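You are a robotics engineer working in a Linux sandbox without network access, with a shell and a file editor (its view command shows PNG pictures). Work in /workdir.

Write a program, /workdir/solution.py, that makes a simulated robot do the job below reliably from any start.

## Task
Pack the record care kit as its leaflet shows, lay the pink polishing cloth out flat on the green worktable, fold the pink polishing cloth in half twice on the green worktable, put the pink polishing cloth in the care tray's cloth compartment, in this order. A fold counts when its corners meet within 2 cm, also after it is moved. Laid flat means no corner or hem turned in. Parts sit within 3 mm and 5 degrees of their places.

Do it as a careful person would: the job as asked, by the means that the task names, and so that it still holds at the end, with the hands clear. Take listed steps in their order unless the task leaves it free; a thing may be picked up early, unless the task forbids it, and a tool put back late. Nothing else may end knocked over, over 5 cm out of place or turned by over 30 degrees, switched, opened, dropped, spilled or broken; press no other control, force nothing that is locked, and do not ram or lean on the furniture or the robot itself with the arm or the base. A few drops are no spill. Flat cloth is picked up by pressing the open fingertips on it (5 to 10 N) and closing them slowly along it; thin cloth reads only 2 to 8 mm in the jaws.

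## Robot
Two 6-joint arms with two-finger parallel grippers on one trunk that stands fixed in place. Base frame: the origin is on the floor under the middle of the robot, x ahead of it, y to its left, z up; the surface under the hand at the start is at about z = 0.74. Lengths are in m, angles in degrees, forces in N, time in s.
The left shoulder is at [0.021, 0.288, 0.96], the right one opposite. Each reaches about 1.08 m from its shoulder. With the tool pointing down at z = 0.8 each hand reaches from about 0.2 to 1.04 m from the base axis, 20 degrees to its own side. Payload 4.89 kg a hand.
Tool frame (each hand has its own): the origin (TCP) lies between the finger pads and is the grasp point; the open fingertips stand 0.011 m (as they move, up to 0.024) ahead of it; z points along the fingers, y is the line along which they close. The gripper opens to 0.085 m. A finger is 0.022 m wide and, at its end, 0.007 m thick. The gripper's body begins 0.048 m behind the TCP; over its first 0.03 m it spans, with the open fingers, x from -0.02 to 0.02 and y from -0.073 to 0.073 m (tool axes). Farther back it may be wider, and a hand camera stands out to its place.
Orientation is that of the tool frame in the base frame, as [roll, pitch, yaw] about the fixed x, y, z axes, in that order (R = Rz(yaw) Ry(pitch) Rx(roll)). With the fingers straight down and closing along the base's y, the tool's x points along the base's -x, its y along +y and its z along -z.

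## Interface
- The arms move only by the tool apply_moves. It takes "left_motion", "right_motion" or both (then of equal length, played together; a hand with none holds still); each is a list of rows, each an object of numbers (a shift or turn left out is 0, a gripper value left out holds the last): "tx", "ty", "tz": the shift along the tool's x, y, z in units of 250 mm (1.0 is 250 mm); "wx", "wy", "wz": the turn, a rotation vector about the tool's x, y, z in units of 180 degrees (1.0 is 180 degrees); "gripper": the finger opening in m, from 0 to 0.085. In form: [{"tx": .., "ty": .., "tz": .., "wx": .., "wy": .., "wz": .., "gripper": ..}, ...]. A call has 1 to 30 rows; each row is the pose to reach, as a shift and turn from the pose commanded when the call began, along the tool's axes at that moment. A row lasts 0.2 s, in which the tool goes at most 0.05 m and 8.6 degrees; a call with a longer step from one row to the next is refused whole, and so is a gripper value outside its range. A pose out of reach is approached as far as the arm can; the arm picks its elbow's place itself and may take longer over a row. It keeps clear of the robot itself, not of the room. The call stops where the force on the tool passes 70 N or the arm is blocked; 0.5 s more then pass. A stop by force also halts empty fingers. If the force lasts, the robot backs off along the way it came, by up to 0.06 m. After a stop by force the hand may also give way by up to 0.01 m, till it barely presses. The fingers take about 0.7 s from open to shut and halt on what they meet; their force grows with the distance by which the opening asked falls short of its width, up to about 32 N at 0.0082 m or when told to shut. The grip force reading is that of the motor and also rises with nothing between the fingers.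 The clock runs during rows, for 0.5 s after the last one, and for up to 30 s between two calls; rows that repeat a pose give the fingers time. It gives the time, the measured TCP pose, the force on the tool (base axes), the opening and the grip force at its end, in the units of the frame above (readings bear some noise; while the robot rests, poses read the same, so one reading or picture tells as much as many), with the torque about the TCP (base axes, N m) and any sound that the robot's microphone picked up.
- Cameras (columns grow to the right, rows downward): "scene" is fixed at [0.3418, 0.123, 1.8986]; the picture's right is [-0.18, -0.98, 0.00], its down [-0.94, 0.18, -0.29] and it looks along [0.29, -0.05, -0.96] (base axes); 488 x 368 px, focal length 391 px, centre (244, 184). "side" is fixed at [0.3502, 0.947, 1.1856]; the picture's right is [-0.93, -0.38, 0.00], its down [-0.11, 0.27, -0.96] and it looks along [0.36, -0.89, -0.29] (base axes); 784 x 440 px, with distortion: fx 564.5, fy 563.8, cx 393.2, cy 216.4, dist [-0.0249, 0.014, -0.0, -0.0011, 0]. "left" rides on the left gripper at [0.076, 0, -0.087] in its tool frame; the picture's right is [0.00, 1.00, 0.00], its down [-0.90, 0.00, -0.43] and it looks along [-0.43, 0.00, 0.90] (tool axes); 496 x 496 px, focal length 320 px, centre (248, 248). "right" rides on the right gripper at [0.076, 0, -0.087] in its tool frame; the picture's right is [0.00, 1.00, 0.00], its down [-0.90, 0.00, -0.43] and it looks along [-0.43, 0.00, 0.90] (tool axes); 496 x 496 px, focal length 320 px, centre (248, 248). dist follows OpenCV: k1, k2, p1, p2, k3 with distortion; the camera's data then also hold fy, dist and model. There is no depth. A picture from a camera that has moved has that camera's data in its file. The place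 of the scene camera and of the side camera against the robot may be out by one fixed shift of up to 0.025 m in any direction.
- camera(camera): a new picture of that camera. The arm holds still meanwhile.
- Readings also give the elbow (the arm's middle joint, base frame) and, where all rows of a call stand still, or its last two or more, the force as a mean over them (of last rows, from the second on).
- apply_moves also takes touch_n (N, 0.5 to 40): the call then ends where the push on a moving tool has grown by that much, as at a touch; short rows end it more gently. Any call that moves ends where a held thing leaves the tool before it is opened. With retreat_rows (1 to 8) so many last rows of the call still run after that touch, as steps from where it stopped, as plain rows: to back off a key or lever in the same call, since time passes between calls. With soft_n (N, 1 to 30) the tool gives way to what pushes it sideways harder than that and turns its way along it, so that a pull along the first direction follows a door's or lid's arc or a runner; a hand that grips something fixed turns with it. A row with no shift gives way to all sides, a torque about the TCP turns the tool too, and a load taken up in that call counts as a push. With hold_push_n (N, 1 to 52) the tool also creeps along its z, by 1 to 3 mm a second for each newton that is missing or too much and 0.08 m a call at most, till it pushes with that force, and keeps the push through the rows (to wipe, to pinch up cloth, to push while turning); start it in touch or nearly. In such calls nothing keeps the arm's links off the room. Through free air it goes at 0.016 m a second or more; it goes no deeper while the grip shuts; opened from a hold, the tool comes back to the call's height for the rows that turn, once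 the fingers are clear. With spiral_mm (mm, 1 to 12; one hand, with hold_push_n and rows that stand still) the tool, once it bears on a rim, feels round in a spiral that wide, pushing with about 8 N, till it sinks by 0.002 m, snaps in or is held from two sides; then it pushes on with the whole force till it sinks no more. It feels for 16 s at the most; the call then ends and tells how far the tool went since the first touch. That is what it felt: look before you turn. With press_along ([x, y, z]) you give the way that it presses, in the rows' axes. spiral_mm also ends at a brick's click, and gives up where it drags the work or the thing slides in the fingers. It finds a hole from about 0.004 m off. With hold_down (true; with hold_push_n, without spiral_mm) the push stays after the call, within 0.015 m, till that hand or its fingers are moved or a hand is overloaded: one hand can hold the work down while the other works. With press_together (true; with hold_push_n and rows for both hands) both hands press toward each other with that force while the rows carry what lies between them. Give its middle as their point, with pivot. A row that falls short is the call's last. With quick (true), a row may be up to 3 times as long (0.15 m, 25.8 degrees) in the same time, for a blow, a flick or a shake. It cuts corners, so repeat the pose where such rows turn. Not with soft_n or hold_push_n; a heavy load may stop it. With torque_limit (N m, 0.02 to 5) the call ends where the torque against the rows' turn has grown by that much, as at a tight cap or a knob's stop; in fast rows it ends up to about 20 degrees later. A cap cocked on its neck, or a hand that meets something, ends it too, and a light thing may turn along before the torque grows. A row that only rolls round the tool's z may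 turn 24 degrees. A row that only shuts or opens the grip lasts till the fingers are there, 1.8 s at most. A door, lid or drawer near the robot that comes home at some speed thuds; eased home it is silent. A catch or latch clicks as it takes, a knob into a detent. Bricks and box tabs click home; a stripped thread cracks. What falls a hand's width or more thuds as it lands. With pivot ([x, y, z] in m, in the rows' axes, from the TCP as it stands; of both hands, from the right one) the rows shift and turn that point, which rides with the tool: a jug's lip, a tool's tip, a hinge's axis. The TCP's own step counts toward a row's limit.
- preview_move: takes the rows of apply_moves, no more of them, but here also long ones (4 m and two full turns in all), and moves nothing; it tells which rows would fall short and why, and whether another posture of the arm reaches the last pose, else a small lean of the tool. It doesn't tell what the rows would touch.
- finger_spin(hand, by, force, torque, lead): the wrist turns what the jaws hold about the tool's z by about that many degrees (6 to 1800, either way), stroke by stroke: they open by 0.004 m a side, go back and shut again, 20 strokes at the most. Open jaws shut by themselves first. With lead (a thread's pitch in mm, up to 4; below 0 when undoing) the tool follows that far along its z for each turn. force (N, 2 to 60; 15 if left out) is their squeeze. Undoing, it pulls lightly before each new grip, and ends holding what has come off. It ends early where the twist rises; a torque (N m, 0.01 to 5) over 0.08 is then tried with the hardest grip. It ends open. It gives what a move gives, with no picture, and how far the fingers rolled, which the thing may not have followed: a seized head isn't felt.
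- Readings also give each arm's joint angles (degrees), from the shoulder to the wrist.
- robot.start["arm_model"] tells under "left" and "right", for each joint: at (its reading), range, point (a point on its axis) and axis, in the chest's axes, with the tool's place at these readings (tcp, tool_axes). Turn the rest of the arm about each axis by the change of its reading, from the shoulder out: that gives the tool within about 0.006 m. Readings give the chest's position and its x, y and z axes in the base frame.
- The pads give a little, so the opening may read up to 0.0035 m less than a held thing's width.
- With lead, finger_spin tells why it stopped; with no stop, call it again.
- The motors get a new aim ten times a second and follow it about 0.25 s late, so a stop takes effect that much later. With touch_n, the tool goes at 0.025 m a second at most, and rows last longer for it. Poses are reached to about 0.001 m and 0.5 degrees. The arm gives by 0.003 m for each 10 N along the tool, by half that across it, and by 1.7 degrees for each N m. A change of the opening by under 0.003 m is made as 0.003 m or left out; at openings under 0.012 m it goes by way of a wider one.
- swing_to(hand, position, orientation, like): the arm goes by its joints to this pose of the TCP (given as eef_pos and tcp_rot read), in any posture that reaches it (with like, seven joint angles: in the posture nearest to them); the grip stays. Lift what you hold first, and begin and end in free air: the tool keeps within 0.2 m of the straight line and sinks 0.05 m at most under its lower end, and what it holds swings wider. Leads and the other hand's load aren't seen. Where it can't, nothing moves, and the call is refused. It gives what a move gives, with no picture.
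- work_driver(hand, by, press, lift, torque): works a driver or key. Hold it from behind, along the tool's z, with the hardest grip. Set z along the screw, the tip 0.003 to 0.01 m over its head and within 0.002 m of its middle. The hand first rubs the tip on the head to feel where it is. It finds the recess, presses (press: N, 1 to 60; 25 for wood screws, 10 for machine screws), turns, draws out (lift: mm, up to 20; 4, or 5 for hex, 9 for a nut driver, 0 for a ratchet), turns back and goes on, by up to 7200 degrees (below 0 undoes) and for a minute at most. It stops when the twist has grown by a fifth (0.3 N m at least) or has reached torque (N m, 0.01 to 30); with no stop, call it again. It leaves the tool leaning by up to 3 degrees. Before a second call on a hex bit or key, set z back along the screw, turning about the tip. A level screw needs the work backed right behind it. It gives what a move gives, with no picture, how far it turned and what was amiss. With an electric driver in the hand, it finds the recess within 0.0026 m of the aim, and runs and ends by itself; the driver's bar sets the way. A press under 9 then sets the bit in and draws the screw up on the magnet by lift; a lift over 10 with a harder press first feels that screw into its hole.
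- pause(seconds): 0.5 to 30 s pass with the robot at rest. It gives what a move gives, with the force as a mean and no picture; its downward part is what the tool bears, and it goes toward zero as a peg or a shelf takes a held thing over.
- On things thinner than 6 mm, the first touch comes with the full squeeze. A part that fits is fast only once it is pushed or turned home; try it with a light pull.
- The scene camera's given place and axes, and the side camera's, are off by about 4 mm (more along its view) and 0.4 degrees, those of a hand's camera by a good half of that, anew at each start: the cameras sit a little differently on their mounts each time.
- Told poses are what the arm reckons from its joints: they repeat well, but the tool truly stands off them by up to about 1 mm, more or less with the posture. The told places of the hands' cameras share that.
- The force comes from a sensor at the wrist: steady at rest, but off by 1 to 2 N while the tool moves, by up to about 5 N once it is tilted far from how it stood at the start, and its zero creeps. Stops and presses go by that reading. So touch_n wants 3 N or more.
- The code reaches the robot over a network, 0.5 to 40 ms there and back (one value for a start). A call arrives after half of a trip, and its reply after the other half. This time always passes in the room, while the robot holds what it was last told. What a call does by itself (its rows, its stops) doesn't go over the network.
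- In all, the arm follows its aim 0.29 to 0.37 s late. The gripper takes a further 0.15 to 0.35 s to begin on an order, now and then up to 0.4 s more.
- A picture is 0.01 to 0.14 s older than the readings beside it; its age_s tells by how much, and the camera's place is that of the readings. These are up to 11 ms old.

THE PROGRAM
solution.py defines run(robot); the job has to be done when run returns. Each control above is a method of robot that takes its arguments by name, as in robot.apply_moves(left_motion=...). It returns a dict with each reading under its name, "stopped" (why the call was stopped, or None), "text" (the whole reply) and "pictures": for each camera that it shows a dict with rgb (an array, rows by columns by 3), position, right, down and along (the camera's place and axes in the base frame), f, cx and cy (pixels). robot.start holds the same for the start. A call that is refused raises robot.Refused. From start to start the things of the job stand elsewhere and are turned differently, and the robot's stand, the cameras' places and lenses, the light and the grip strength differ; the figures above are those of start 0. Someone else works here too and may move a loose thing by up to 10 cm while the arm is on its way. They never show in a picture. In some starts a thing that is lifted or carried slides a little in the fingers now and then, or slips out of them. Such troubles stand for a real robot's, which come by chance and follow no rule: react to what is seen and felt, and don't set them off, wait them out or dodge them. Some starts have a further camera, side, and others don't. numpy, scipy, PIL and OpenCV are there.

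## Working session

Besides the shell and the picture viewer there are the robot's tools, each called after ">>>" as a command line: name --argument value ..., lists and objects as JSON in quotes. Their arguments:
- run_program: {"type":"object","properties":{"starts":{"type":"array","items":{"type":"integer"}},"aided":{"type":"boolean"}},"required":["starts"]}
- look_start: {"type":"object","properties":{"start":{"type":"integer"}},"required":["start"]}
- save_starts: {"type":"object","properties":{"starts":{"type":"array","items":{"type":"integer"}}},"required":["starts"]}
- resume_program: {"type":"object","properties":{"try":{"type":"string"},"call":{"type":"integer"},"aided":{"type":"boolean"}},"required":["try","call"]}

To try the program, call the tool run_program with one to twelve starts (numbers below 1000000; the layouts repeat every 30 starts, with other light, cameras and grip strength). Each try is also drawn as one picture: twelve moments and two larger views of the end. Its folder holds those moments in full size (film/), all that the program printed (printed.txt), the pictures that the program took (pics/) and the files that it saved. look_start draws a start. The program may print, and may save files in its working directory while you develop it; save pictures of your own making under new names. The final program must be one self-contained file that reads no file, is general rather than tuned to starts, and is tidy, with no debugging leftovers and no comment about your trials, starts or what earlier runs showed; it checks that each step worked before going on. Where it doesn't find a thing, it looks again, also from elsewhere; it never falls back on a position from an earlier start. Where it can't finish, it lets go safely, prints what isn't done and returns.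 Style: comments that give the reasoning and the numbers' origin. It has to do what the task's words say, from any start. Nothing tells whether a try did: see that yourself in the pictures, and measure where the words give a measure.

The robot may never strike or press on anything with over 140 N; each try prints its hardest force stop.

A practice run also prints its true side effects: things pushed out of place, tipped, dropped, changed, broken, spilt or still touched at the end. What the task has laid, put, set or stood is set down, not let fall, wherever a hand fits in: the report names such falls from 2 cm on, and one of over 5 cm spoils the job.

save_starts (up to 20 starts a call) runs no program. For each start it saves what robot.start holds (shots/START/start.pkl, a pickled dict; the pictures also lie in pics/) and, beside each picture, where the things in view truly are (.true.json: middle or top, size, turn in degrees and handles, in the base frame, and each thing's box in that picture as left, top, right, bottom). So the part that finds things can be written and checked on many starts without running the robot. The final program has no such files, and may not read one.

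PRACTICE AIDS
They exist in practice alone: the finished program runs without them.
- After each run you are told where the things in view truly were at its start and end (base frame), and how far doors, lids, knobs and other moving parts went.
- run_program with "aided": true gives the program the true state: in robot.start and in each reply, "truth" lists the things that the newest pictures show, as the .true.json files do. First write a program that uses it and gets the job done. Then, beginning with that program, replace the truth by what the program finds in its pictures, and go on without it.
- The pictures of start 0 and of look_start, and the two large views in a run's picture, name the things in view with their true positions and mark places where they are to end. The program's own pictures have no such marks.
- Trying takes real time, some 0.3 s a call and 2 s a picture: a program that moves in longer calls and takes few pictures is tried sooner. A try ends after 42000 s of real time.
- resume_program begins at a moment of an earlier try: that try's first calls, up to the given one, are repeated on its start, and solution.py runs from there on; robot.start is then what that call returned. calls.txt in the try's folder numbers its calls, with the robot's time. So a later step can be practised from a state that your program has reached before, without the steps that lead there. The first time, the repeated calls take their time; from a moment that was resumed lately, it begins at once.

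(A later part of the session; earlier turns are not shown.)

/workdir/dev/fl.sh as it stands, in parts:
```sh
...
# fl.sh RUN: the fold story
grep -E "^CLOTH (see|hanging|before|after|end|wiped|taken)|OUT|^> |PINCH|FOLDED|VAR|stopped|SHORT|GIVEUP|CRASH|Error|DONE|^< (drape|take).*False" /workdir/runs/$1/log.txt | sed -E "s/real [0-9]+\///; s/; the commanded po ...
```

```bash
cd /workdir && for s in 1 3 5 7 9 15 18 21 24 27 28; do echo "== $s"; sed -n '/^> fold_twice/,/^> \(lay_flat\|put_away\)/p' runs/046_start$s/log.txt | grep -E "^CLOTH|PINCH|OUT|stopped|pic v|False" | sed -E "s/real [0-9]+\///; s/; the commanded pose.*//; s/\('[lr]'.*//; s/^CLOTH //; s/ (True|False) [0-9]+,[0-9-]+:.*//; s/.*pic //" | cut -c1-125 | head -12; done
```

```text
== 1
  PINCH l 566,258 g46 lean0 -> 2.4; r 594,148 g46 lean5 -> 4.0;
v031 side fold_twice:
hanging 678,285,25 663,248,1 657,246,1 658,270,23 open 0.09 top 150 d 47 6 33 25 x 50 32
v032 scene fold_twice:
letgo 601,260,21 639,236,2 637,236,1 586,261,13 open 0.28 top 36 d 49 2 58 17 x 48 60
v033 right 
see 602,259,21 639,236,2 637,236,1 587,261,12 open 0.29 top 29 d 48 2 57 18 x 46 59
  OUT sides [135. 128. 132. 130.] span [147. 158.] area 0.283 
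== 3
  PINCH l 566,303 g47 lean0 -> 2.9; r 595,193 g46 lean5 -> 2.9;
v046 side fold_twice:
hanging 681,335,26 669,325,22 645,323,22 635,322,31 open 0.1 top 152 d 16 24 13 48 x 38 35
v047 scene fold_twice:
letgo 600,315,13 605,312,11 588,318,1 569,319,1 open 0.27 top 26 d 6 21 19 33 x 17 38
v048 right 
see 600,315,13 604,313,10 588,318,1 569,319,1 open 0.27 top 30 d 5 19 19 33 x 17 37
  OUT sides [130. 129. 126. 129.] span [134. 140.] area 0.266 
== 5
  PINCH l 565,309 g47 lean0 -> 4.9; r 594,198 g46 lean5 -> 3.2;
v046 side fold_twice:
hanging 646,331,24 669,338,28 664,337,22 648,330,22 open 0.08 top 152 d 24 8 17 3 x 19 23
v047 scene fold_twice:
letgo 594,317,1 604,313,6 604,317,2 601,315,1 open 0.26 top 20 d 12 6 4 7 x 10 6
v048 right 
see 594,317,1 604,313,6 605,317,2 601,315,1 open 0.27 top 15 d 12 6 5 7 x 11 6
  OUT sides [128. 131. 130. 131.] span [131. 135.] area 0.260 
== 7
  PINCH l 567,358 g47 lean0 -> 2.8; r 595,247 g46 lean5 -> 2.8;
v027 side fold_twice:
hanging 659,376,22 660,341,1 648,340,1 647,375,22 open 0.08 top 151 d 41 12 41 12 x 43 42
v028 scene fold_twice:
letgo 605,367,2 640,334,3 639,333,1 601,363,1 open 0.28 top 32 d 48 2 48 6 x 48 49
v029 right 
see 604,366,2 640,333,3 638,333,1 600,362,1 open 0.29 top 29 d 49 3 48 6 x 47 49
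  OUT sides [139. 131. 130. 128.] span [146. 159.] area 0.289 
== 9
  PINCH l 562,210 g46 lean0 -> 4.4; r 592,100 g46 lean5 -> 3.6;
v033 side fold_twice:
hanging 667,232,23 668,230,21 644,222,20 642,230,28 open 0.09 top 152 d 3 25 11 26 x 25 27
v034 scene fold_twice:
letgo 602,218,5 603,217,4 602,216,2 590,218,1 open 0.26 top 22 d 2 2 12 13 x 4 13
v035 right 
see 602,218,6 603,217,4 602,216,2 590,218,1 open 0.27 top 16 d 2 2 12 13 x 4 13
  OUT sides [130. 130. 131. 131.] span [134. 135.] area 0.262 
== 15
  PINCH l 567,223 g46 lean0 -> 2.7; r 595,113 g46 lean5 -> 3.1;
v063 side fold_twice:
hanging 673,249,23 671,216,1 654,213,1 656,237,23 open 0.09 top 151 d 40 17 33 21 x 46 34
v064 scene fold_twice:
letgo 603,232,6 638,202,6 636,202,5 599,227,5 open 0.28 top 33 d 46 2 45 6 x 45 46
v065 right 
see 603,232,7 638,202,6 636,202,5 599,226,6 open 0.29 top 27 d 46 2 44 7 x 45 46
  OUT sides [137. 128. 130. 130.] span [144. 157.] area 0.283 
== 18
  PINCH l 564,259 g46 lean0 -> 3.6; r 593,148 g46 lean5 -> 3.2;
v030 side fold_twice:
hanging 684,284,28 664,282,23 654,276,20 650,281,32 open 0.09 top 151 d 21 12 14 34 x 32 17
v031 scene fold_twice:
letgo 599,262,32 602,266,15 601,266,13 577,261,15 open 0.25 top 32 d 18 2 25 28 x 20 25
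v032 right 
see 601,263,27 603,267,9 602,266,8 578,261,13 open 0.26 top 27 d 19 2 25 27 x 19 26
  OUT sides [127. 130. 132. 132.] span [133. 134.] area 0.262 
== 21
  PINCH l 566,307 g46 lean0 -> 2.7; r 595,197 g46 lean5 -> 3.1;
v029 side fold_twice:
hanging 671,335,23 679,307,1 655,312,3 637,328,23 open 0.1 top 150 d 36 25 31 35 x 34 52
v030 scene fold_twice:
letgo 594,321,1 629,299,6 624,299,1 597,315,1 open 0.28 top 33 d 42 7 31 7 x 37 36
v031 right 
see 595,322,1 630,300,5 625,300,1 597,315,1 open 0.29 top 27 d 42 6 32 7 x 37 36
  OUT sides [135. 124. 131. 131.] span [142. 153.] area 0.284 
== 24
  PINCH l 565,204 g46 lean0 -> 4.6; r 594,94 g46 lean5 -> 3.0;
v042 side fold_twice:
hanging 676,233,26 677,226,21 656,223,21 656,219,26 open 0.07 top 151 d 9 21 6 24 x 23 23
v043 scene fold_twice:
letgo 602,212,14 604,212,12 602,210,8 584,208,9 open 0.25 top 21 d 3 5 18 19 x 6 21
v044 right 
see 602,212,13 604,211,12 602,210,8 584,208,9 open 0.26 top 19 d 2 5 18 19 x 5 20
  OUT sides [128. 131. 129. 131.] span [131. 134.] area 0.259 
== 27
  PINCH l 566,259 g46 lean0 -> 3.6; r 594,148 g46 lean5 -> 3.1;
v031 side fold_twice:
hanging 678,289,25 665,281,19 649,278,20 639,277,29 open 0.09 top 151 d 16 16 13 41 x 31 28
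v032 scene fold_twice:
letgo 602,271,10 606,269,2 599,269,1 580,270,1 open 0.26 top 21 d 9 7 19 24 x 10 26
v033 right 
see 602,270,10 606,269,3 599,268,1 580,270,1 open 0.27 top 23 d 8 7 19 24 x 10 26
  OUT sides [130. 131. 126. 129.] span [133. 134.] area 0.259 
== 28
  PINCH l 567,307 g46 lean0 -> 2.9; r 595,198 g46 lean5 -> 3.1;
v039 side fold_twice:
hanging 641,333,26 641,334,30 682,346,31 682,339,27 open 0.1 top 151 d 4 43 8 41 x 43 41
v040 scene fold_twice:
letgo 589,323,1 578,324,3 594,324,6 601,321,7 open 0.26 top 22 d 11 16 8 14 x 7 24
v041 right 
see 591,323,1 580,324,3 596,324,10 603,320,8 open 0.27 top 23 d 11 17 8 14 x 10 24
  OUT sides [129. 132. 125. 130.] span [135. 136.] area 0.268 
```

```bash
cd /workdir/dev && cat cs.py cq.py zs.py sh.py
```

```text
"""cs.py: all 'see' results of runs, straightened, with true corners.  cs.py cols first last RUN..."""
import sys,re,runpy,pickle; from util import *
G=runpy.run_path('/workdir/solution.py'); G=G['run'].__globals__
def sees(run):
    out=[];pic=None;L=open(f'/workdir/runs/{run}/log.txt').read().split('\n')
    try: mount=pickle.load(open(f'/workdir/runs/{run}/mount.pkl','rb'))[0]
    except Exception: mount={}
    for i,l in enumerate(L):
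        m=re.search(r'pic v(\d+) (left|right)',l)
        if m: pic=int(m[1])
        if l.startswith('CLOTH see'):
            C=np.array([[float(x) for x in c.split(',')] for c in l.split()[2:6]])/1000
            act=next((x for x in L[i+1:] if x.startswith(('> ','FLAT','CLOTH see'))),'')
            out.append(dict(run=run,pic=pic,C=C,open=float(l.split()[7]),act=act,mount=mount))
    return out
def view(e):
    d=load(f"/workdir/runs/{e['run']}/v{e['pic']:03d}.pkl"); return G['View'](d['pic'],e['mount'].get(d['camera'],np.eye(4)),d['last'].get(d['camera']+'_finger_gap',.085))
def top(e,size=0.36,cell=0.0012,marks=True):
    V=view(e); o=G['Outline'].find(V); mid=o.middle if o else e['C'][:,:2].mean(0); P=G['Plan'](mid-size/2,mid+size/2,cell)
    im=np.ascontiguousarray(P.straighten(V,V.rgb,.742)[0][::-1,::-1].clip(0,255).astype('u1')); n=P.shape[0]
    px=lambda p:tuple(int(v) for v in (n-1-P.index(p))[::-1])
    if marks:
        for k,c in enumerate(e['C']): cv2.putText(im,str(k),px(c[:2]),0,.4,(255,255,255) if c[2]<.004 else (0,255,255),1); cv2.circle(im,px(c[:2]),1,(255,255,255),-1)
    return im,px,V,o
if __name__=='__main__':
    cols,a,b=map(int,sys.argv[1:4]); ims=[];lab=[]
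    for run in sys.argv[4:]:
        S=sees(run)
        for k in range(a,b+1):
            if k<len(S): ims.append(top(S[k])[0]); lab.append(f"{run[9:]}#{k} {S[k]['open']} {S[k]['act'][2:9]}")
            elif b-a+1==cols: ims.append(np.zeros((10,10,3),'u1')); lab.append('')
    sheet(ims,cols,labels=lab)
"""cq.py cols RUN#k ... : chosen 'see' results, straightened and with stretched contrast"""
import sys; from cs import *
ims=[];lab=[]
for a in sys.argv[2:]:
    run,ks=a.split('#'); S=sees(run)
    for k in ks.split(','):
        e=S[int(k)]; im=top(e,0.34,0.00105)[0]; ims.append((255*np.clip((im/255.-.1)*1.35,0,1)).astype('u1')); lab.append(f"{run[9:]}#{k} {e['open']}")
sheet(ims,int(sys.argv[1]),labels=lab)
"""zs.py cols scale RUN:n,n-m : pictures cropped about the cloth"""
import sys; from util import *; from scipy import ndimage
def crop(run,n,h=150):
    d=load(f'/workdir/runs/{run}/v{n:03d}.pkl'); im=d['pic']['rgb']; H,W=im.shape[:2]
    r,g,b=np.moveaxis(im.astype(float)+10,-1,0); m=ndimage.binary_opening((r>1.35*g)&(b>g)&(r>1.15*b),iterations=2); lb,k=ndimage.label(m)
    y,x=map(int,ndimage.center_of_mass(lb==np.bincount(lb.ravel())[1:].argmax()+1)) if k else (H//2,W//2)
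    if d['camera'] in('left','right'): return (255*(im/255.)**0.7).astype('u1')[::1,::1][40:400,68:428].copy() if h>=180 else cv2.resize((255*(im[40:400,68:428]/255.)**0.7).astype('u1'),(2*h,2*h),interpolation=cv2.INTER_AREA)
    y=np.clip(y,h,H-h); x=np.clip(x,h,W-h); return (255*(im[y-h:y+h,x-h:x+h]/255.)**0.7).astype('u1')
if __name__=='__main__':
    ims=[];lab=[]; h=int(sys.argv[3])
    for a in sys.argv[4:]:
        r,ns=a.split(':')
        for n in ns.split(','):
            for k in range(int(n.split('-')[0]),int(n.split('-')[-1])+1): ims.append(crop(r,k,h)); lab.append(f'{r[9:]} v{k}')
    sheet(ims,int(sys.argv[1]),scale=float(sys.argv[2]),labels=lab)
import sys; from util import *
# sh.py cols scale run:n,n,n ...
cols=int(sys.argv[1]); sc=float(sys.argv[2]); ims=[];lab=[]
for a in sys.argv[3:]:
    r,ns=a.split(':')
    for n in ns.split(','):
        if '-' in n: rng=range(int(n.split('-')[0]),int(n.split('-')[1])+1)
        else: rng=[int(n)]
        for k in rng:
            d=load(f'/workdir/runs/{r}/v{k:03d}.pkl'); ims.append(d['pic']['rgb']); lab.append(f"{r[4:]} v{k} {d['tag']}")
sheet(ims,cols,scale=sc,labels=lab)
```

```bash
cd /workdir/dev && python zs.py 6 1.3 100 046_start1:31 046_start3:46 046_start5:46 046_start7:27 046_start9:33 046_start15:63 046_start18:30 046_start21:29 046_start24:42 046_start27:31 046_start28:39 && cp /tmp/m.png /tmp/m1.png; python zs.py 6 0.8 180 046_start1:33 046_start3:48 046_start5:48 046_start7:29 046_start9:35 046_start15:65 046_start18:32 046_start21:31 046_start24:44 046_start27:33 046_start28:41
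```

```text
(no output)
```

View /tmp/m1.png

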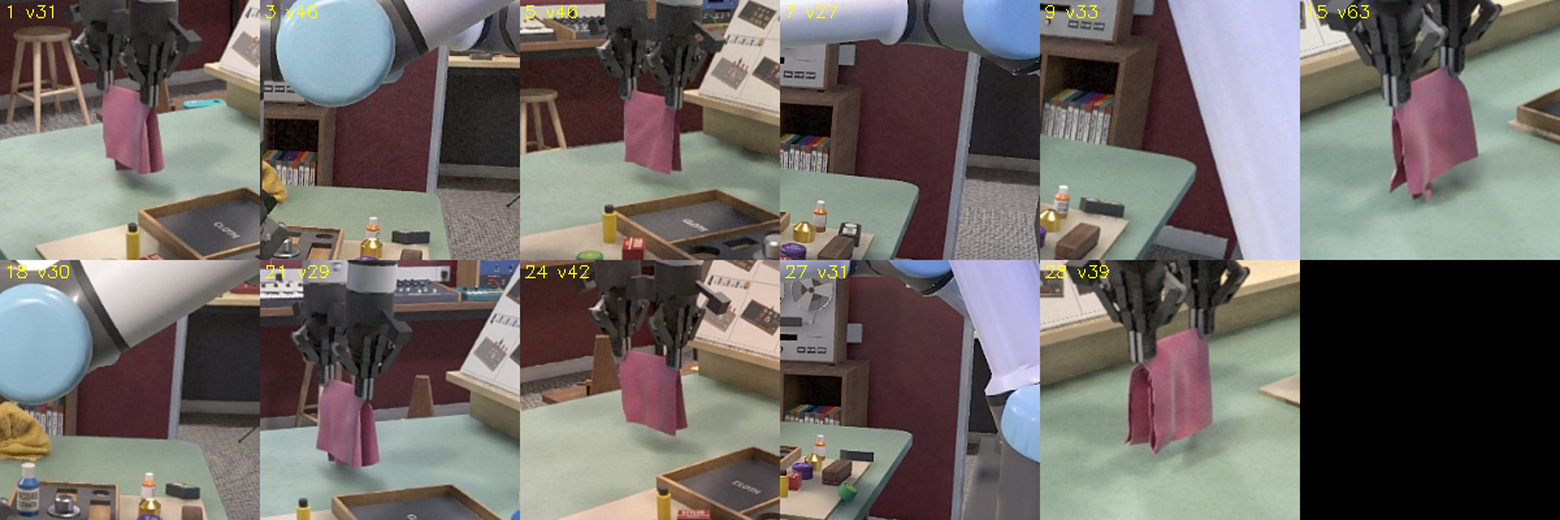

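View /tmp/m.png

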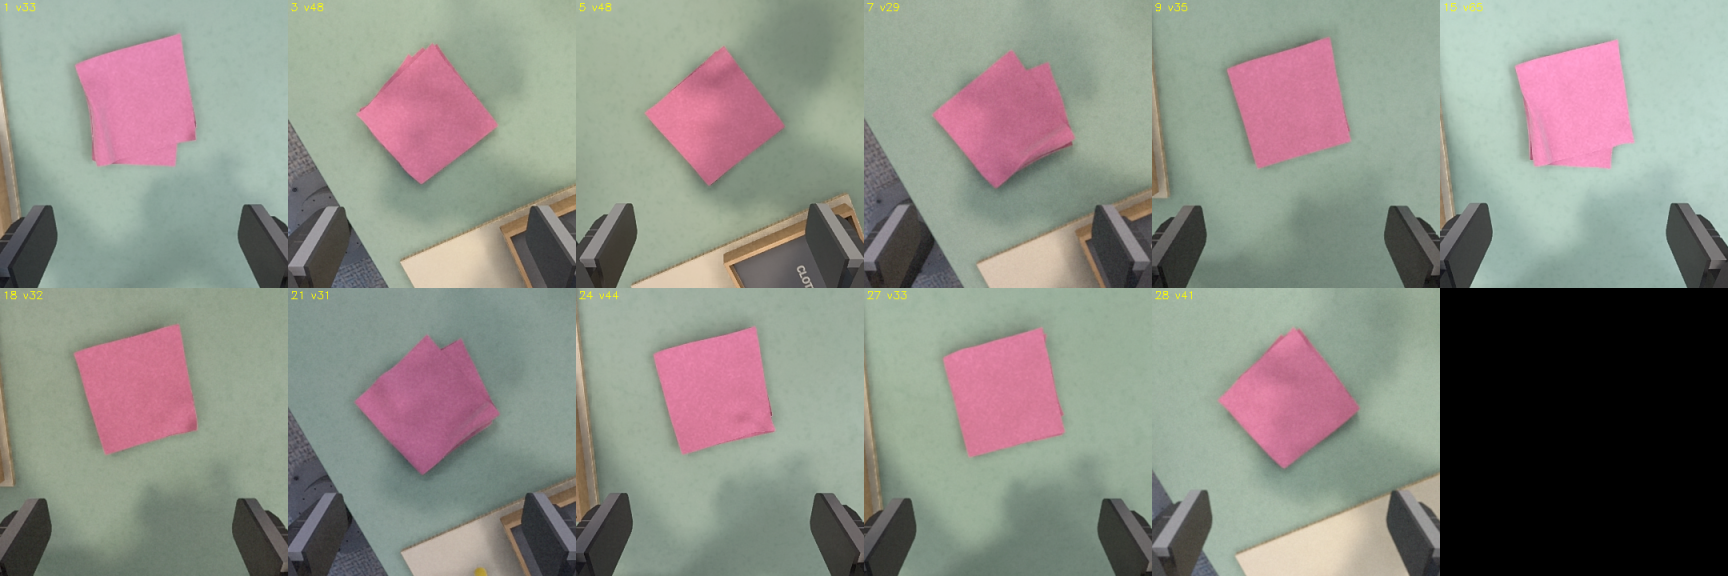

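```bash
cd /workdir && for s in 3 5 9 18 24 27 28; do echo "== $s"; sed -n '/^> stow/,/^> \(lay_flat\)/p' runs/046_start$s/log.txt | grep -E "^CLOTH|PINCH|OUT|stopped|pic v|False" | sed -E "s/real [0-9]+\///; s/; the commanded pose.*//; s/\('[lr]'.*//; s/^CLOTH //; s/ (True|False) [0-9]+,[0-9-]+:.*//; s/.*pic //" | cut -c1-125 | head -9; done
```

```text
== 3
  PINCH r 593,304 g64 lean0 -> 3.6;
v050 side stow:
hanging 602,-106,228 598,-110,208 597,-109,212 588,-119,192 open 0.16 top 232 d 21 4 24 41 x 17 21
v051 scene stow:
letgo 740,30,41 737,27,26 734,29,24 720,14,16 open 0.24 top 43 d 16 4 22 36 x 18 24
v052 right put_away:
see 740,30,41 737,27,26 734,29,24 720,14,16 open 0.24 top 43 d 16 4 22 36 x 18 24
  OUT sides [130. 132. 131. 133.] span [136. 138.] area 0.254 
v053 right put_away:
== 5
  PINCH r 596,304 g64 lean0 -> 4.9;
v050 side stow:
hanging 494,-109,209 494,-109,215 497,-110,206 498,-107,206 open 0.15 top 231 d 6 10 3 5 x 4 10
v051 scene stow:
letgo 626,28,25 634,27,37 638,23,25 634,25,25 open 0.24 top 45 d 14 13 4 9 x 13 12
v052 right put_away:
see 626,28,25 633,28,35 639,24,24 635,25,25 open 0.24 top 46 d 12 13 4 9 x 14 11
  OUT sides [118. 121. 132. 132.] span [134. 138.] area 0.244 
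v053 right put_away:
== 9
  PINCH r 595,207 g64 lean0 -> 4.4;
v037 side stow:
hanging 502,-204,228 499,-210,209 500,-206,215 500,-213,202 open 0.16 top 233 d 20 7 15 28 x 13 8
v038 scene stow:
letgo 634,-66,38 635,-71,25 633,-67,26 622,-66,16 open 0.26 top 40 d 14 5 15 25 x 12 17
v039 right put_away:
see 634,-66,38 635,-71,25 633,-67,26 622,-66,16 open 0.26 top 40 d 14 5 15 25 x 12 17
  OUT sides [130. 131. 134. 132.] span [138. 140.] area 0.261 
v040 right put_away:
== 18
  PINCH r 595,256 g64 lean0 -> 3.6;
v034 side stow:
hanging 481,-175,241 493,-161,227 497,-158,209 520,-132,34 open 0.15 top 241 d 23 19 178 215 x 40 197
v035 scene stow:
letgo 615,-32,53 620,-16,36 624,-19,17 618,-66,16 open 0.23 top 53 d 24 20 47 50 x 39 54
v036 right put_away:
see 605,-14,45 614,-8,16 623,-18,16 618,-66,16 open 0.24 top 51 d 31 13 48 61 x 34 58
  OUT sides [ 97. 141. 113. 144.] span [131. 155.] area 0.242 
v037 right put_away:
== 24
  PINCH r 598,202 g64 lean0 -> 3.4;
v046 side stow:
hanging 546,-212,222 543,-213,220 544,-211,217 567,-165,39 open 0.16 top 234 d 4 4 185 190 x 5 189
v047 scene stow:
letgo 692,-81,32 687,-81,25 685,-81,21 608,-64,25 open 0.28 top 52 d 9 4 79 86 x 13 81
v048 right put_away:
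see 692,-81,32 687,-81,24 686,-82,21 608,-64,25 open 0.28 top 52 d 9 3 80 86 x 13 81
  OUT sides [118. 158. 125. 131.] span [150. 157.] area 0.278 
v049 right put_away:
== 27
  PINCH r 596,259 g64 lean0 -> 5.3;
v035 side stow:
hanging 555,-156,229 553,-158,206 550,-157,204 534,-123,34 open 0.15 top 232 d 23 4 174 199 x 26 177
v036 scene stow:
letgo 696,-23,30 690,-25,18 683,-23,16 508,-74,11 open 0.28 top 58 d 14 8 182 196 x 19 189
v037 right put_away:
see 691,-16,31 692,-26,19 686,-24,16 508,-74,11 open 0.29 top 58 d 16 7 185 193 x 18 190
  OUT sides [ 94. 214. 131. 140.] span [143. 214.] area 0.302 
v038 right put_away:
== 28
  PINCH r 590,311 g64 lean0 -> 4.1;
v043 side stow:
hanging 532,-521,206 536,-490,28 535,-518,236 529,-526,211 open 0.15 top 239 d 181 210 27 8 x 30 187
v044 scene stow:
letgo 671,-393,16 554,-466,16 684,-391,35 671,-396,18 open 0.25 top 64 d 138 151 22 4 x 23 136
v045 right put_away:
see 664,-388,16 554,-466,16 677,-380,39 669,-387,20 open 0.26 top 64 d 135 152 22 6 x 28 140
  OUT sides [126. 202.  60. 162.] span [139. 204.] area 0.275 
v046 right put_away:
```

```bash
cd /workdir && for s in 1 7 15 21 3 28 5 9 18; do echo "== $s"; grep -B1 "^> fold_twice" runs/046_start$s/log.txt | head -1 | cut -c1-150; grep -B2 "^> fold_twice" runs/046_start$s/log.txt | head -1 | cut -c1-110;  sed -n '/^> fold_twice/,/^< take/p' runs/046_start$s/log.txt | grep -A1 "hold_push" | sed -E "s/real [0-9]+\/[0-9]+//" | cut -c1-260 | head -3; done
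```

```text
== 1
  OUT sides [128. 259. 126. 259.] span [133. 261.] area 0.507  True 689,292:0.76*0 441,224:0.67*3 722,170:0.67- 471,103:0.51-
CLOTH see 688,293,10 687,293,2 439,226,1 442,225,3 open 0.52 top 13 d 8 257 4 255 x 258 254
 [128] apply 8 {'hold_push_n': 20.0}  t 217.9  ('l', [0.5666, 0.2581, 0.7664], [179.7, 0.4, 104.2], [1.7, -0.3, 11.2], 0.0053) ('r', [0.5943, 0.1469, 0.7662], [-179.8, 4.8, -76.1], [-2.1, 0.2, 20.0], 0.0059)
 [129] apply 2   t 219.6  ('l', [0.5663, 0.2579, 0.7679], [179.9, -0.2, 104.2], [0.3, 0.2, -0.3], 0.0024) ('r', [0.594, 0.1465, 0.7662], [-179.9, 4.8, -76.1], [-0.4, -0.2, 2.7], 0.004)
== 7
  OUT sides [129. 260. 129. 259.] span [135. 262.] area 0.518  True 692,394:0.80*0 438,328:0.76*2 723,269:0.57- 472,202:0.37-
CLOTH see 692,395,2 686,392,1 439,324,3 442,329,4 open 0.52 top 12 d 7 256 6 259 x 263 252
 [107] apply 8 {'hold_push_n': 20.0}  t 184.2  ('l', [0.5687, 0.3578, 0.7661], [180.0, 0.1, 103.5], [-10.6, -2.9, 41.4], 0.0028) ('r', [0.5963, 0.2457, 0.7659], [-179.6, 5.3, -76.2], [0.2, 1.7, 18.6], 0.0031)
 [108] apply 2   t 185.2  ('l', [0.5671, 0.3582, 0.7674], [-179.8, -0.1, 103.6], [-0.1, -2.3, 0.1], 0.0028) ('r', [0.5956, 0.2449, 0.766], [-179.9, 5.3, -76.2], [0.4, 2.6, 3.2], 0.0028)
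== 15
  OUT sides [128. 260. 127. 261.] span [133. 263.] area 0.507  True 471,68:0.68- 439,191:0.61*2 723,135:0.58- 690,259:0.53*0
CLOTH see 690,259,9 687,255,7 439,189,1 442,193,2 open 0.52 top 12 d 5 257 5 257 x 261 253
 [348] apply 8 {'hold_push_n': 20.0}  t 638.2  ('l', [0.5675, 0.2219, 0.7662], [179.7, 0.1, 104.1], [1.0, -1.2, 12.9], 0.0031) ('r', [0.5963, 0.1122, 0.7661], [-179.5, 5.1, -76.0], [-0.2, 0.7, 20.7], 0.0031)
 [349] apply 2   t 639.3  ('l', [0.5668, 0.2227, 0.7675], [179.9, -0.2, 104.2], [0.9, -1.1, 0.8], 0.0027) ('r', [0.5951, 0.1113, 0.7663], [-179.9, 5.1, -76.1], [0.5, 0.6, 2.7], 0.0031)
== 21
  OUT sides [128. 259. 129. 259.] span [133. 260.] area 0.513  True 689,344:0.80*0 440,277:0.71*3 723,219:0.70- 471,152:0.41-
CLOTH see 689,344,3 687,342,1 440,274,2 440,277,4 open 0.52 top 11 d 3 256 4 258 x 259 255
 [120] apply 8 {'hold_push_n': 20.0}  t 205.5  ('l', [0.5661, 0.3071, 0.7665], [179.6, 0.3, 104.7], [-10.1, -0.9, 43.0], 0.0027) ('r', [0.5959, 0.1955, 0.7664], [-179.9, 5.1, -75.3], [-1.1, 0.3, 17.3], 0.0031)
 [121] apply 2   t 206.6  ('l', [0.5655, 0.3072, 0.7679], [179.9, 0.1, 104.8], [0.8, -0.8, 0.5], 0.0027) ('r', [0.5956, 0.1947, 0.7665], [-179.9, 5.2, -75.3], [0.6, 1.7, 3.5], 0.0031)
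== 3
  OUT sides [130. 263. 127. 260.] span [134. 264.] area 0.517  True 692,341:0.77*0 438,270:0.61*2 723,215:0.58- 472,147:0.43-
CLOTH see 690,340,10 687,336,6 439,269,3 441,272,3 open 0.53 top 12 d 6 257 4 258 x 261 254
 [229] apply 8 {'hold_push_n': 20.0}  t 434.2  ('l', [0.5668, 0.3033, 0.7664], [179.9, 0.4, 104.1], [-4.2, -0.6, 28.7], 0.0032) ('r', [0.5963, 0.1914, 0.7656], [-179.6, 5.3, -75.8], [1.2, 1.3, 19.0], 0.0029)
 [230] apply 2   t 435.2  ('l', [0.5658, 0.3035, 0.7678], [-179.7, 0.2, 104.1], [0.6, -1.7, 0.3], 0.0029) ('r', [0.5952, 0.1908, 0.7658], [179.9, 5.1, -75.9], [0.8, 0.3, 2.6], 0.0029)
== 28
  OUT sides [129. 260. 126. 261.] span [132. 262.] area 0.515  True 692,343:0.71*2 440,277:0.62*0 724,218:0.52- 471,153:0.45-
CLOTH see 440,276,3 443,278,3 691,344,6 689,341,4 open 0.52 top 13 d 4 257 4 257 x 260 254
 [196] apply 8 {'hold_push_n': 20.0}  t 345.2  ('l', [0.568, 0.3072, 0.7665], [179.8, 0.3, 104.0], [1.7, 0.4, 7.3], 0.0029) ('r', [0.5962, 0.1963, 0.7657], [-179.6, 5.1, -76.0], [-2.4, -1.8, 22.1], 0.0036)
 [197] apply 2   t 346.3  ('l', [0.5673, 0.3074, 0.7679], [-179.9, 0.2, 104.1], [-0.2, -1.1, 0.3], 0.0029) ('r', [0.5954, 0.1955, 0.7659], [-179.8, 5.1, -76.0], [1.1, 1.2, 2.5], 0.0031)
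== 5
  OUT sides [126. 259. 128. 258.] span [133. 261.] area 0.513  True 722,220:0.69- 439,276:0.65*3 472,152:0.60- 692,343:0.53*2
CLOTH see 441,278,3 690,341,3 690,343,1 441,276,2 open 0.52 top 10 d 257 3 258 2 x 257 257
 [228] apply 8 {'hold_push_n': 20.0}  t 398.0  ('l', [0.5657, 0.3091, 0.7658], [179.7, 0.0, 104.6], [0.7, -1.3, 11.9], 0.0049) ('r', [0.5959, 0.1963, 0.7663], [-179.5, 5.2, -75.4], [0.2, -0.2, 21.0], 0.0032)
 [229] apply 2   t 399.1  ('l', [0.5648, 0.3089, 0.7675], [180.0, -0.2, 104.6], [0.0, 0.1, -0.1], 0.0049) ('r', [0.5946, 0.1955, 0.7663], [-179.9, 5.2, -75.5], [0.5, 0.9, 4.1], 0.0032)
== 9
  OUT sides [128. 258. 129. 258.] span [132. 259.] area 0.509  True 437,178:0.76*3 471,54:0.72- 687,245:0.68*0 720,121:0.62-
CLOTH see 686,244,2 687,241,1 439,175,2 438,176,3 open 0.52 top 12 d 3 257 2 257 x 256 257
 [146] apply 8 {'hold_push_n': 20.0}  t 263.7  ('l', [0.5639, 0.2091, 0.7662], [179.9, 0.4, 105.2], [0.7, -1.7, 18.2], 0.0048) ('r', [0.5937, 0.0981, 0.7653], [-179.5, 4.8, -74.6], [-2.5, -2.7, 19.7], 0.004)
 [147] apply 2   t 264.8  ('l', [0.562, 0.2096, 0.7682], [-179.7, 0.0, 105.2], [0.5, -0.2, 0.2], 0.0044) ('r', [0.5929, 0.0976, 0.7657], [-179.8, 4.9, -74.6], [-0.2, -0.1, 1.0], 0.0036)
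== 18
  OUT sides [126. 260. 127. 260.] span [135. 262.] area 0.512  True 690,294:0.70*0 439,226:0.63*2 470,101:0.58- 720,171:0.58-
CLOTH see 688,291,15 686,292,1 441,226,3 443,227,5 open 0.51 top 15 d 14 254 3 253 x 256 252
 [126] apply 8 {'hold_push_n': 20.0}  t 220.9  ('l', [0.5659, 0.2591, 0.7667], [179.7, 0.3, 104.1], [-10.3, 1.1, 41.1], 0.0036) ('r', [0.5948, 0.1461, 0.7652], [-179.6, 5.2, -76.1], [2.0, 1.0, 18.6], 0.0032)
 [127] apply 2   t 222.0  ('l', [0.5642, 0.2591, 0.7677], [-179.9, 0.1, 104.1], [0.1, -0.4, 0.3], 0.0036) ('r', [0.5935, 0.1457, 0.7655], [-180.0, 5.1, -76.1], [0.9, 1.2, 4.3], 0.0032)
```

```bash
cd /workdir && cat dev/f3.py dev/f4.py | head -120; python -c "import mujoco" ; pip list 2>/dev/null | head -40; which gcc g++ cc clang
```

```text
def fold_twice(self, cloth):
    out = cloth.axis(LEFT); heading, way = bearing(out), left_of(out); A = self.arms
    hem, fold = cloth.edge(out), cloth.edge(-out)
    left = self.pinches("left", heading - 180, [(hem - 0.005 * out, 0.046)])[0]
    right = self.pinches("right", heading, [(fold + 0.009 * out, 0.046)], -4 * out)[0]
    self.approach(left=left, right=right); self.set_down(left=left, right=right)
    steps = [None] * 4 + [g * (g > 0.012) for g in np.linspace(0.046, 0, 6)[1:]]
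    A.play({h: [A.aim[h]] * len(steps) for h in HANDS}, {h: steps for h in HANDS}, hold_push_n=20.0)
    self.lift(HANDS, 0.022); log('  PINCH', A.gap('left'), A.gap('right')); shot('up', ('left',))
    self.lay_doubled(heading, heading, way, self.spot + 0.07 * way); shot('down', ('left',)); self.let_go(*HANDS)
def drape(self, hands, way, length, drag, lean=0.0, ground=TABLE_Z, low=0.006):
    shot('hanging', ('left',)); tracks = {}
    for hand in hands:
        start, yaw, splay = self.tip(hand)[:2], self.yaw(hand), left_of(way) * (self.lean(hand) @ left_of(way))
        marks = [(share, (length + 0.6 * drag) * share) for share in np.linspace(0.1, 1, 10)] + [(1, length + drag)]
        tracks[hand] = [self.reaching(hand, level(start + way * run, ground + low + (length - low) * (1 - share) ** 1.15),
                                      yaw, splay + lean * share * way) for share, run in marks]
    for part in (slice(0, 3), slice(3, 6), slice(6, 9), slice(9, 11)):
        self.arms.move(step=0.03, **{h: t[part] for h, t in tracks.items()}); SPY[0].camera('left'); shot('drape', ('side',))
    return True
ClothHands.drape = drape
def body(r, f):
    fold_twice(f, f.see((0.33, 0.4))); cloth = f.see((0.3, 0.4), z=TABLE_Z + 0.004)
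    f.arms.travel(right=ASIDE['right']); f.arms.travel(left=tool(level(cloth.edge(cloth.axis(LEFT)) + 0.05 * LEFT, 0.82), -75, 50 * LEFT)); shot('end', ('left',))
run = resumed(body)
def trial(self, cloth, lean, inset, force, opening, rows):
    out = cloth.axis(LEFT); heading = bearing(out); A = self.arms; hem = cloth.edge(out)
    left = self.pinches("left", heading - 180, [(hem - (inset + 0.011 * np.cos(np.radians(lean))) * out, opening)], lean * out)[0]
    self.approach(left=left); self.set_down(left=left)
    steps = [None] * 3 + [g * (g > 0.012) for g in np.linspace(opening, 0, rows + 1)[1:]]
    A.play({'left': [A.aim['left']] * len(steps)}, {'left': steps}, hold_push_n=force)
    self.lift(['left'], 0.022); log('  PINCH', lean, inset, force, opening, rows, '->', A.gap('left')); shot('up', ('left',))
    self.lift(['left'], -0.018); self.unpinch(['left'], opening + 0.004); self.lift(['left'], 0.03)
def body(r, f):
    for args in ((38, 0.0, 7, 0.046, 5), (0, -0.008, 20, 0.046, 5), (38, -0.003, 7, 0.056, 5), (0, -0.008, 7, 0.066, 2), (16, 0.0, 2.5, 0.046, 5)):
        trial(f, f.see((0.33, 0.4)), *args)
    f.see((0.33, 0.4))
run = resumed(body)which: no gcc in (/usr/local/sbin:/usr/local/bin:/usr/sbin:/usr/bin:/sbin:/bin)
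which: no g++ in (/usr/local/sbin:/usr/local/bin:/usr/sbin:/usr/bin:/sbin:/bin)
which: no cc in (/usr/local/sbin:/usr/local/bin:/usr/sbin:/usr/bin:/sbin:/bin)
which: no clang in (/usr/local/sbin:/usr/local/bin:/usr/sbin:/usr/bin:/sbin:/bin)
```

```bash
cd /workdir && for s in 1 7 15 21 3 28 5 9 18 24 27; do echo -n "$s: F1 "; sed -n '/^> fold_once/,/^< fold_once/p' runs/046_start$s/log.txt | grep "apply" | grep -oE "\], [0-9.]+\)" | tr -d '],)' | tr '\n' ' ' | awk '{for(i=11;i<=NF-4;i++) printf "%.1f ", $i*1000}'; echo -n " F2 "; sed -n '/^> fold_twice/,/^< fold_twice/p' runs/046_start$s/log.txt | grep "apply" | grep -oE "\], [0-9.]+\)" | tr -d '],)' | tr '\n' ' ' | awk '{for(i=11;i<=NF-4;i++) printf "%.1f ", $i*1000}'; echo; done; sed -n '/^> fold_twice/,/^< fold_twice/p' runs/046_start7/log.txt | cut -c1-230
```

```text
1: F1 2.9 2.9 2.9 2.9 2.9 2.9  F2 2.4 4.0 2.4 4.0 2.4 4.0 
7: F1 2.8 2.8 2.8 2.8 2.8 2.8  F2 2.8 2.8 2.8 2.8 2.8 3.1 
15: F1 2.7 2.4 2.7 2.4 2.7 2.4  F2 2.7 3.1 2.7 3.1 2.7 3.1 
21: F1 2.7 2.7 2.7 2.7 2.7 2.7  F2 2.7 3.1 2.7 3.1 3.1 3.1 
3: F1 2.9 2.9 2.9 2.9 2.9 2.9  F2 2.9 2.9 2.9 2.9 2.9 2.9 
28: F1 2.9 2.9 2.9 2.9 2.9 2.9  F2 2.9 3.1 2.9 3.1 3.1 3.6 
5: F1 2.8 2.8 2.8 2.8 2.8 2.8  F2 4.9 3.2 4.9 3.2 4.6 3.5 
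9: F1 2.8 2.8 2.8 2.8 2.8 2.8  F2 4.4 3.6 4.4 3.6 4.8 3.6 
18: F1 2.9 2.9 2.9 2.9 2.9 2.9  F2 3.6 3.2 3.6 3.2 3.2 3.2 
24: F1 2.3 2.7 2.3 2.7 2.3 2.7  F2 4.6 3.0 4.6 3.0 4.9 3.0 
27: F1 2.4 2.9 2.4 2.9 2.4 2.9  F2 3.6 3.1 3.6 3.1 4.1 3.1 
> fold_twice 
 [103] apply 13 {'quick': True} real 9/785 t 172.0  ('l', [0.5675, 0.4381, 0.921], [-179.7, 0.0, 103.5], [-0.7, -0.6, -0.7], 0.0216) ('r', [0.5952, 0.163, 0.9223], [179.9, 4.9, -76.4], [-0.1, 0.9, 0.2], 0.0851)
 [104] apply 3 {'quick': True} real 4/789 t 173.2  ('l', [0.5673, 0.3578, 0.8618], [179.9, 0.1, 103.8], [-0.1, -0.6, -0.4], 0.0465) ('r', [0.5951, 0.2432, 0.8622], [-180.0, 5.0, -76.3], [0.1, 0.4, 0.0], 0.0465)
 [105] apply 4  real 4/793 t 174.7  ('l', [0.5678, 0.3581, 0.7915], [179.9, 0.1, 103.8], [-0.1, -0.6, -0.3], 0.0465) ('r', [0.5959, 0.2432, 0.792], [-180.0, 5.0, -76.4], [-0.4, 0.8, -0.2], 0.0465)
 [106] apply 4  real 10/803 t 176.1  ('l', [0.5675, 0.3577, 0.7648], [179.9, 0.1, 103.8], [0.1, -0.7, 0.5], 0.0468) ('r', [0.5957, 0.2431, 0.7658], [180.0, 5.0, -76.3], [-0.3, 0.9, 0.2], 0.0465)
 [107] apply 8 {'hold_push_n': 20.0} real 119/922 t 184.2  ('l', [0.5687, 0.3578, 0.7661], [180.0, 0.1, 103.5], [-10.6, -2.9, 41.4], 0.0028) ('r', [0.5963, 0.2457, 0.7659], [-179.6, 5.3, -76.2], [0.2, 1.7, 18.6], 0.0031)
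 [108] apply 2  real 16/937 t 185.2  ('l', [0.5671, 0.3582, 0.7674], [-179.8, -0.1, 103.6], [-0.1, -2.3, 0.1], 0.0028) ('r', [0.5956, 0.2449, 0.766], [-179.9, 5.3, -76.2], [0.4, 2.6, 3.2], 0.0028)
  PINCH l 567,358 g47 lean0 -> 2.8; r 595,247 g46 lean5 -> 2.8;
< take 20 -> True
 [109] apply 16  real 41/978 t 189.1  ('l', [0.6589, 0.3782, 0.8991], [-179.8, -0.2, 103.6], [-0.1, -1.8, -0.9], 0.0028) ('r', [0.6835, 0.2623, 0.8964], [-173.5, 9.6, -75.8], [-0.7, 2.4, -0.6], 0.0028)
 [110] pic v027 side fold_twice:
CLOTH hanging 659,376,22 660,341,1 648,340,1 647,375,22 open 0.08 top 151 d 41 12 41 12 x 43 42
  GRIP l:0/113 r:1/154 115 [-0.9716 -0.2366]
 [111] apply 12  real 36/1015 t 192.2  ('l', [0.482, 0.3347, 0.7664], [150.0, -0.1, 103.6], [-0.9, -1.9, 0.5], 0.0028) ('r', [0.5104, 0.2199, 0.7656], [-149.7, 8.8, -73.8], [0.3, 2.6, 0.8], 0.0031)
< drape (left,right),[-0.972 -0.237],0.115,0.055 -> True
 [112] pic v028 scene fold_twice:
CLOTH letgo 605,367,2 640,334,3 639,333,1 601,363,1 open 0.28 top 32 d 48 2 48 6 x 48 49
 [113] apply 1  real 18/1034 t 193.7  ('l', [0.482, 0.3347, 0.7669], [150.0, 0.0, 103.6], [-0.6, -1.0, 2.6], 0.0216) ('r', [0.5095, 0.2193, 0.7659], [-149.7, 8.8, -73.8], [-1.2, 1.5, 2.3], 0.0227)
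 [114] apply 3  real 10/1044 t 194.9  ('l', [0.4582, 0.3289, 0.8097], [150.0, 0.0, 103.6], [-1.0, -1.0, 0.1], 0.0216) ('r', [0.4875, 0.2057, 0.8069], [-149.7, 8.8, -73.8], [-0.9, 2.1, -1.2], 0.0221)
< fold_twice  -> None
```

```bash
cd /workdir && ls runs | tail -22 | tr '\n' ' '; for r in runs/04[1-5]*; do echo "== $r"; grep -E "pic v|PINCH|^CLOTH (up|hanging)" $r/log.txt | sed 's/.*pic //' | cut -c1-80 | tr '\n' '|' | cut -c1-900; echo; done
```

```text
040_start26 040_start5 040_start6 040_start9 041_start11 042_start14 043_start11 044_start11 045_start14 046_start1 046_start12 046_start15 046_start18 046_start21 046_start24 046_start27 046_start28 046_start3 046_start5 046_start7 046_start9 mock == runs/041_start11
v001 scene |v002 left |v003 left |v004 left |v005 right |  PINCH r 594,101 g46 lean0 -> 3.6;|v006 left |v007 left |v008 left |v009 left |v010 left |v011 left |  PINCH 0.0048 0.0036|v012 left |CLOTH up 542,196,1 580,204,4 578,214,1 545,195,1 open 0.22 top 113 d 39 11 38 3 |v013 left |v014 right |v015 scene |CLOTH hanging 655,218,65 674,228,79 657,227,61 657,211,56 open 0.16 top 188 d 26|v016 scene |v017 right |v018 scene |

== runs/042_start14
v001 scene |v002 left |v003 left |v004 left |v005 right |v006 right |  PINCH r 594,149 g46 lean0 -> 4.0;|v007 left |v008 left |v009 left |  PINCH 0.004 0.004|v010 left |CLOTH up 620,276,1 627,275,1 500,248,3 510,252,5 open 0.3 top 93 d 7 130 11 113 |v011 left |v012 right |v013 scene |CLOTH hanging 652,277,43 640,260,32 623,285,41 615,287,67 open 0.13 top 167 d 24|v014 scene |v015 right |v016 scene |

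== runs/043_start11
v001 scene |v002 left |v003 left |v004 left |v005 right |v006 left |v007 left |v008 left |v009 left |  PINCH l 567,197 g46 lean16 -> 2.7; r 594,101 g46 lean0 -> 4.0;|v010 left |CLOTH up 472,177,8 663,227,3 664,229,1 468,175,3 open 0.41 top 58 d 197 3 203 7 |v011 left |v012 right |v013 scene |CLOTH hanging 637,226,30 676,238,34 661,229,19 643,220,18 open 0.1 top 152 d 41 |v014 scene |v015 right |v016 scene |

== runs/044_start11
v001 scene |v002 left |v003 left |v004 left |v005 right |  PINCH 38 0.0 7 0.046 5 -> 0.0023|v006 left |CLOTH up 460,197,7 664,245,4 678,245,1 443,181,5 open 0.49 top 39 d 210 14 244 2|v007 right |  PINCH 0 -0.008 20 0.046 5 -> 0.0036|v008 left |CLOTH up 472,208,8 643,248,3 661,249,1 461,197,4 open 0.46 top 42 d 176 18 207 1|v009 right |  PINCH 38 -0.003 7 0.056 5 -> 0.0032|v010 left |CLOTH up 473,202,7 641,244,2 661,246,1 459,190,4 open 0.46 top 48 d 173 20 210 1|v011 right |  PINCH 0 -0.008 7 0.066 2 -> 0.0032|v012 left |CLOTH up 488,214,7 616,247,1 640,252,1 473,203,4 open 0.43 top 54 d 132 25 174 1|v013 right |  PINCH 16 0.0 2.5 0.046 5 -> 0.004|v014 left |CLOTH up 486,219,6 608,244,1 634,251,1 481,213,2 open 0.41 top 60 d 125 27 158 9|v015 right |v016 scene |

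== runs/045_start14
v001 scene |v002 left |v003 left |v004 left |v005 right |v006 right |  PINCH 0.0031 0.0031|v007 left |CLOTH up 672,292,1 674,289,1 462,230,2 463,232,3 open 0.45 top 34 d 4 220 2 217 |v008 left |CLOTH hanging 670,292,29 667,283,26 637,265,25 634,276,31 open 0.09 top 153 d 10|v009 left |v010 side |v011 left |v012 side |v013 left |v014 side |v015 left |v016 side |v017 left |v018 scene |v019 right |v020 left |v021 scene |
```

```bash
cd /workdir/dev && python sh.py 4 0.75 045_start14:7,8,9,11,13,15,17,20 044_start11:6,8 043_start11:10,11
```

```text
(no output)
```

View /tmp/m.png

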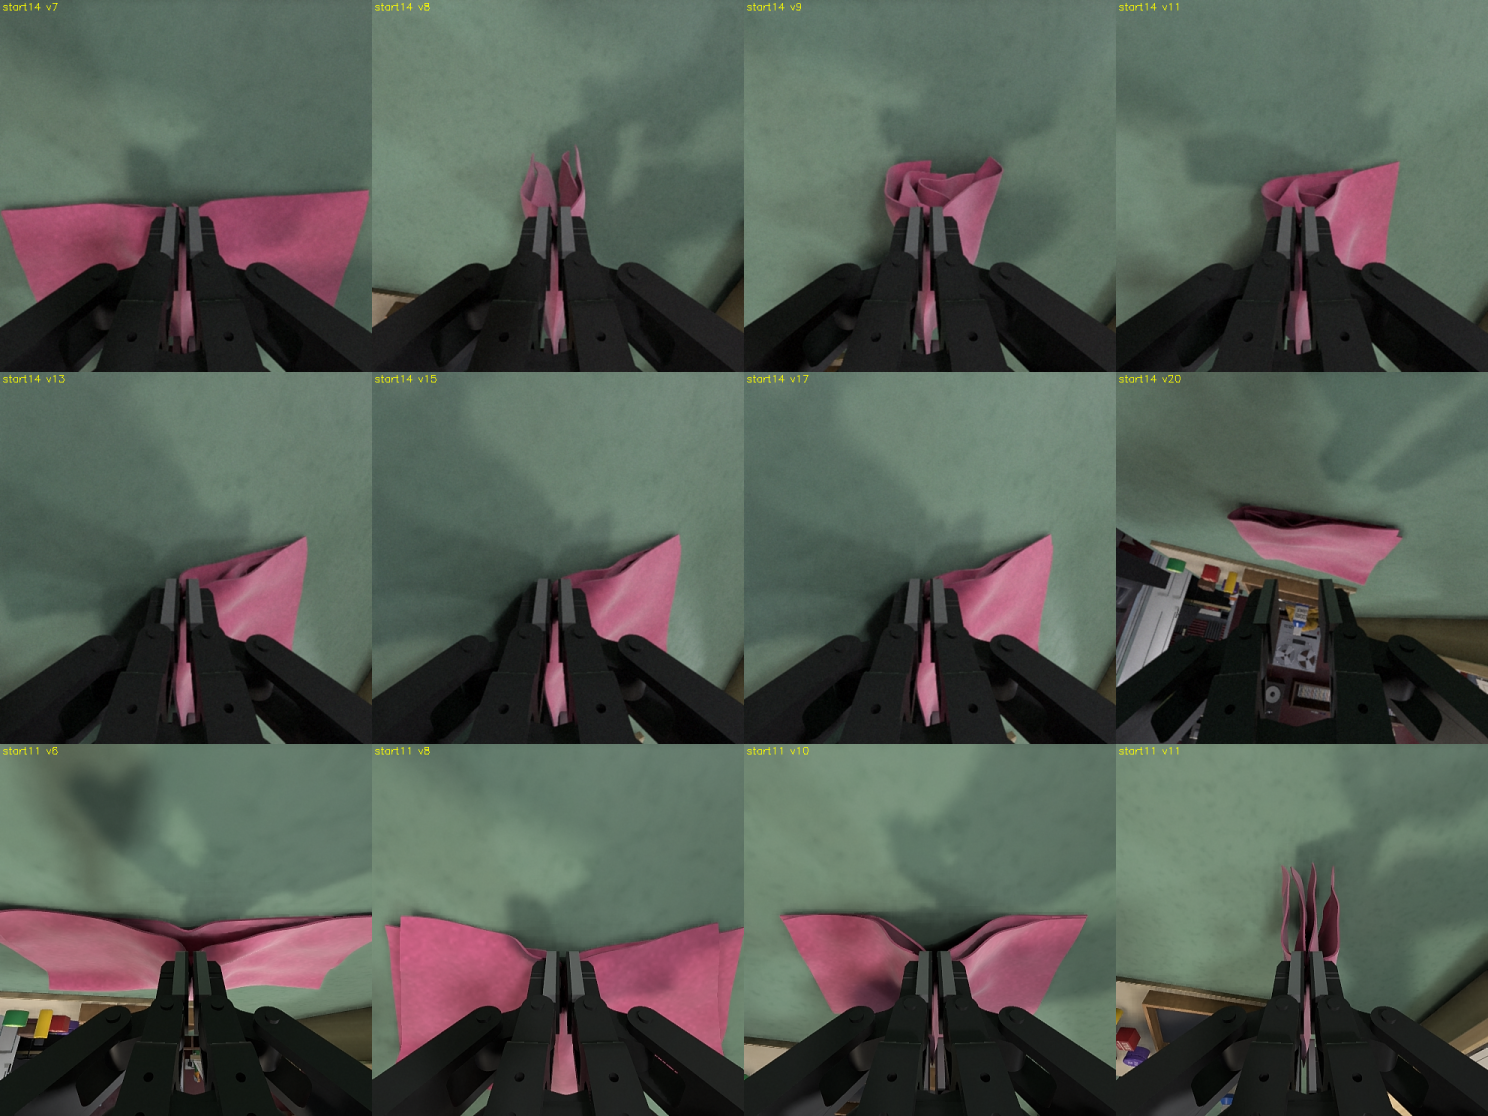

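```bash
cd /workdir && cat dev/r1.py; cut -c1-200 dev/state2.py | head -30; cat dev/mkstate.py
```

```text
KEY = []
def resumed(body):
    def run(robot):
        import base64
        try:
            r = Spy(robot); SPY.append(r); r.camera('scene'); y = TRUTH['green worktable']['top']
            key = min(STATE, key=lambda k: abs(TIMES[k] - r.start['time'])); KEY.append(int(key.split('start')[1]))
            bench = Bench(r); bench.mount, bench.tray = _pickle.loads(base64.b64decode(STATE[key][0])); bench.packed = list(KIT)
            f = Folder(bench); f.survey(); f.spot = np.array(STATE[key][1])
            body(r, f); log('DONE')
        except GiveUp as e: log('GIVEUP', e)
        except Exception:
            import traceback; log('CRASH', traceback.format_exc())
        SPY[0].camera('scene'); truth('end')
    return run
def shot(tag, cams=('side',)):
    for c in cams: SPY[0].camera(c)
    truth(tag)
STATE = {'040_start9': ('gASVYAIAAAAAAAB9lCiMBGxlZnSUjBZudW1weS5fY29yZS5tdWx0aWFycmF5lIwMX3JlY29uc3RydWN0lJOUjAVudW1weZSMB25kYXJyYXmUk5RLAIWUQwFilIeUUpQoSwFLBEsEhpRoBYwFZHR5cGWUk5SMAmY4lImIh5RSlChLA4w
TIMES = {'040_start9': 303.5, '040_start11': 222, '040_start14': 215.5}
"""mkstate.py RUN...: state for resumed experiments"""
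import sys,pickle,base64,re
out={}
for r in sys.argv[1:]:
    L=open(f'/workdir/runs/{r}/log.txt').read(); m=re.search(r'^SPOT \[(.*?)\] (\S+) \[(.*?)\]',L,re.M)
    out[r]=(base64.b64encode(open(f'/workdir/runs/{r}/mount.pkl','rb').read()).decode(),[float(x) for x in m[1].split()],[float(x) for x in m[3].split(',')][:2])
open('/workdir/dev/state2.py','w').write('STATE = %r\n'%out)
```

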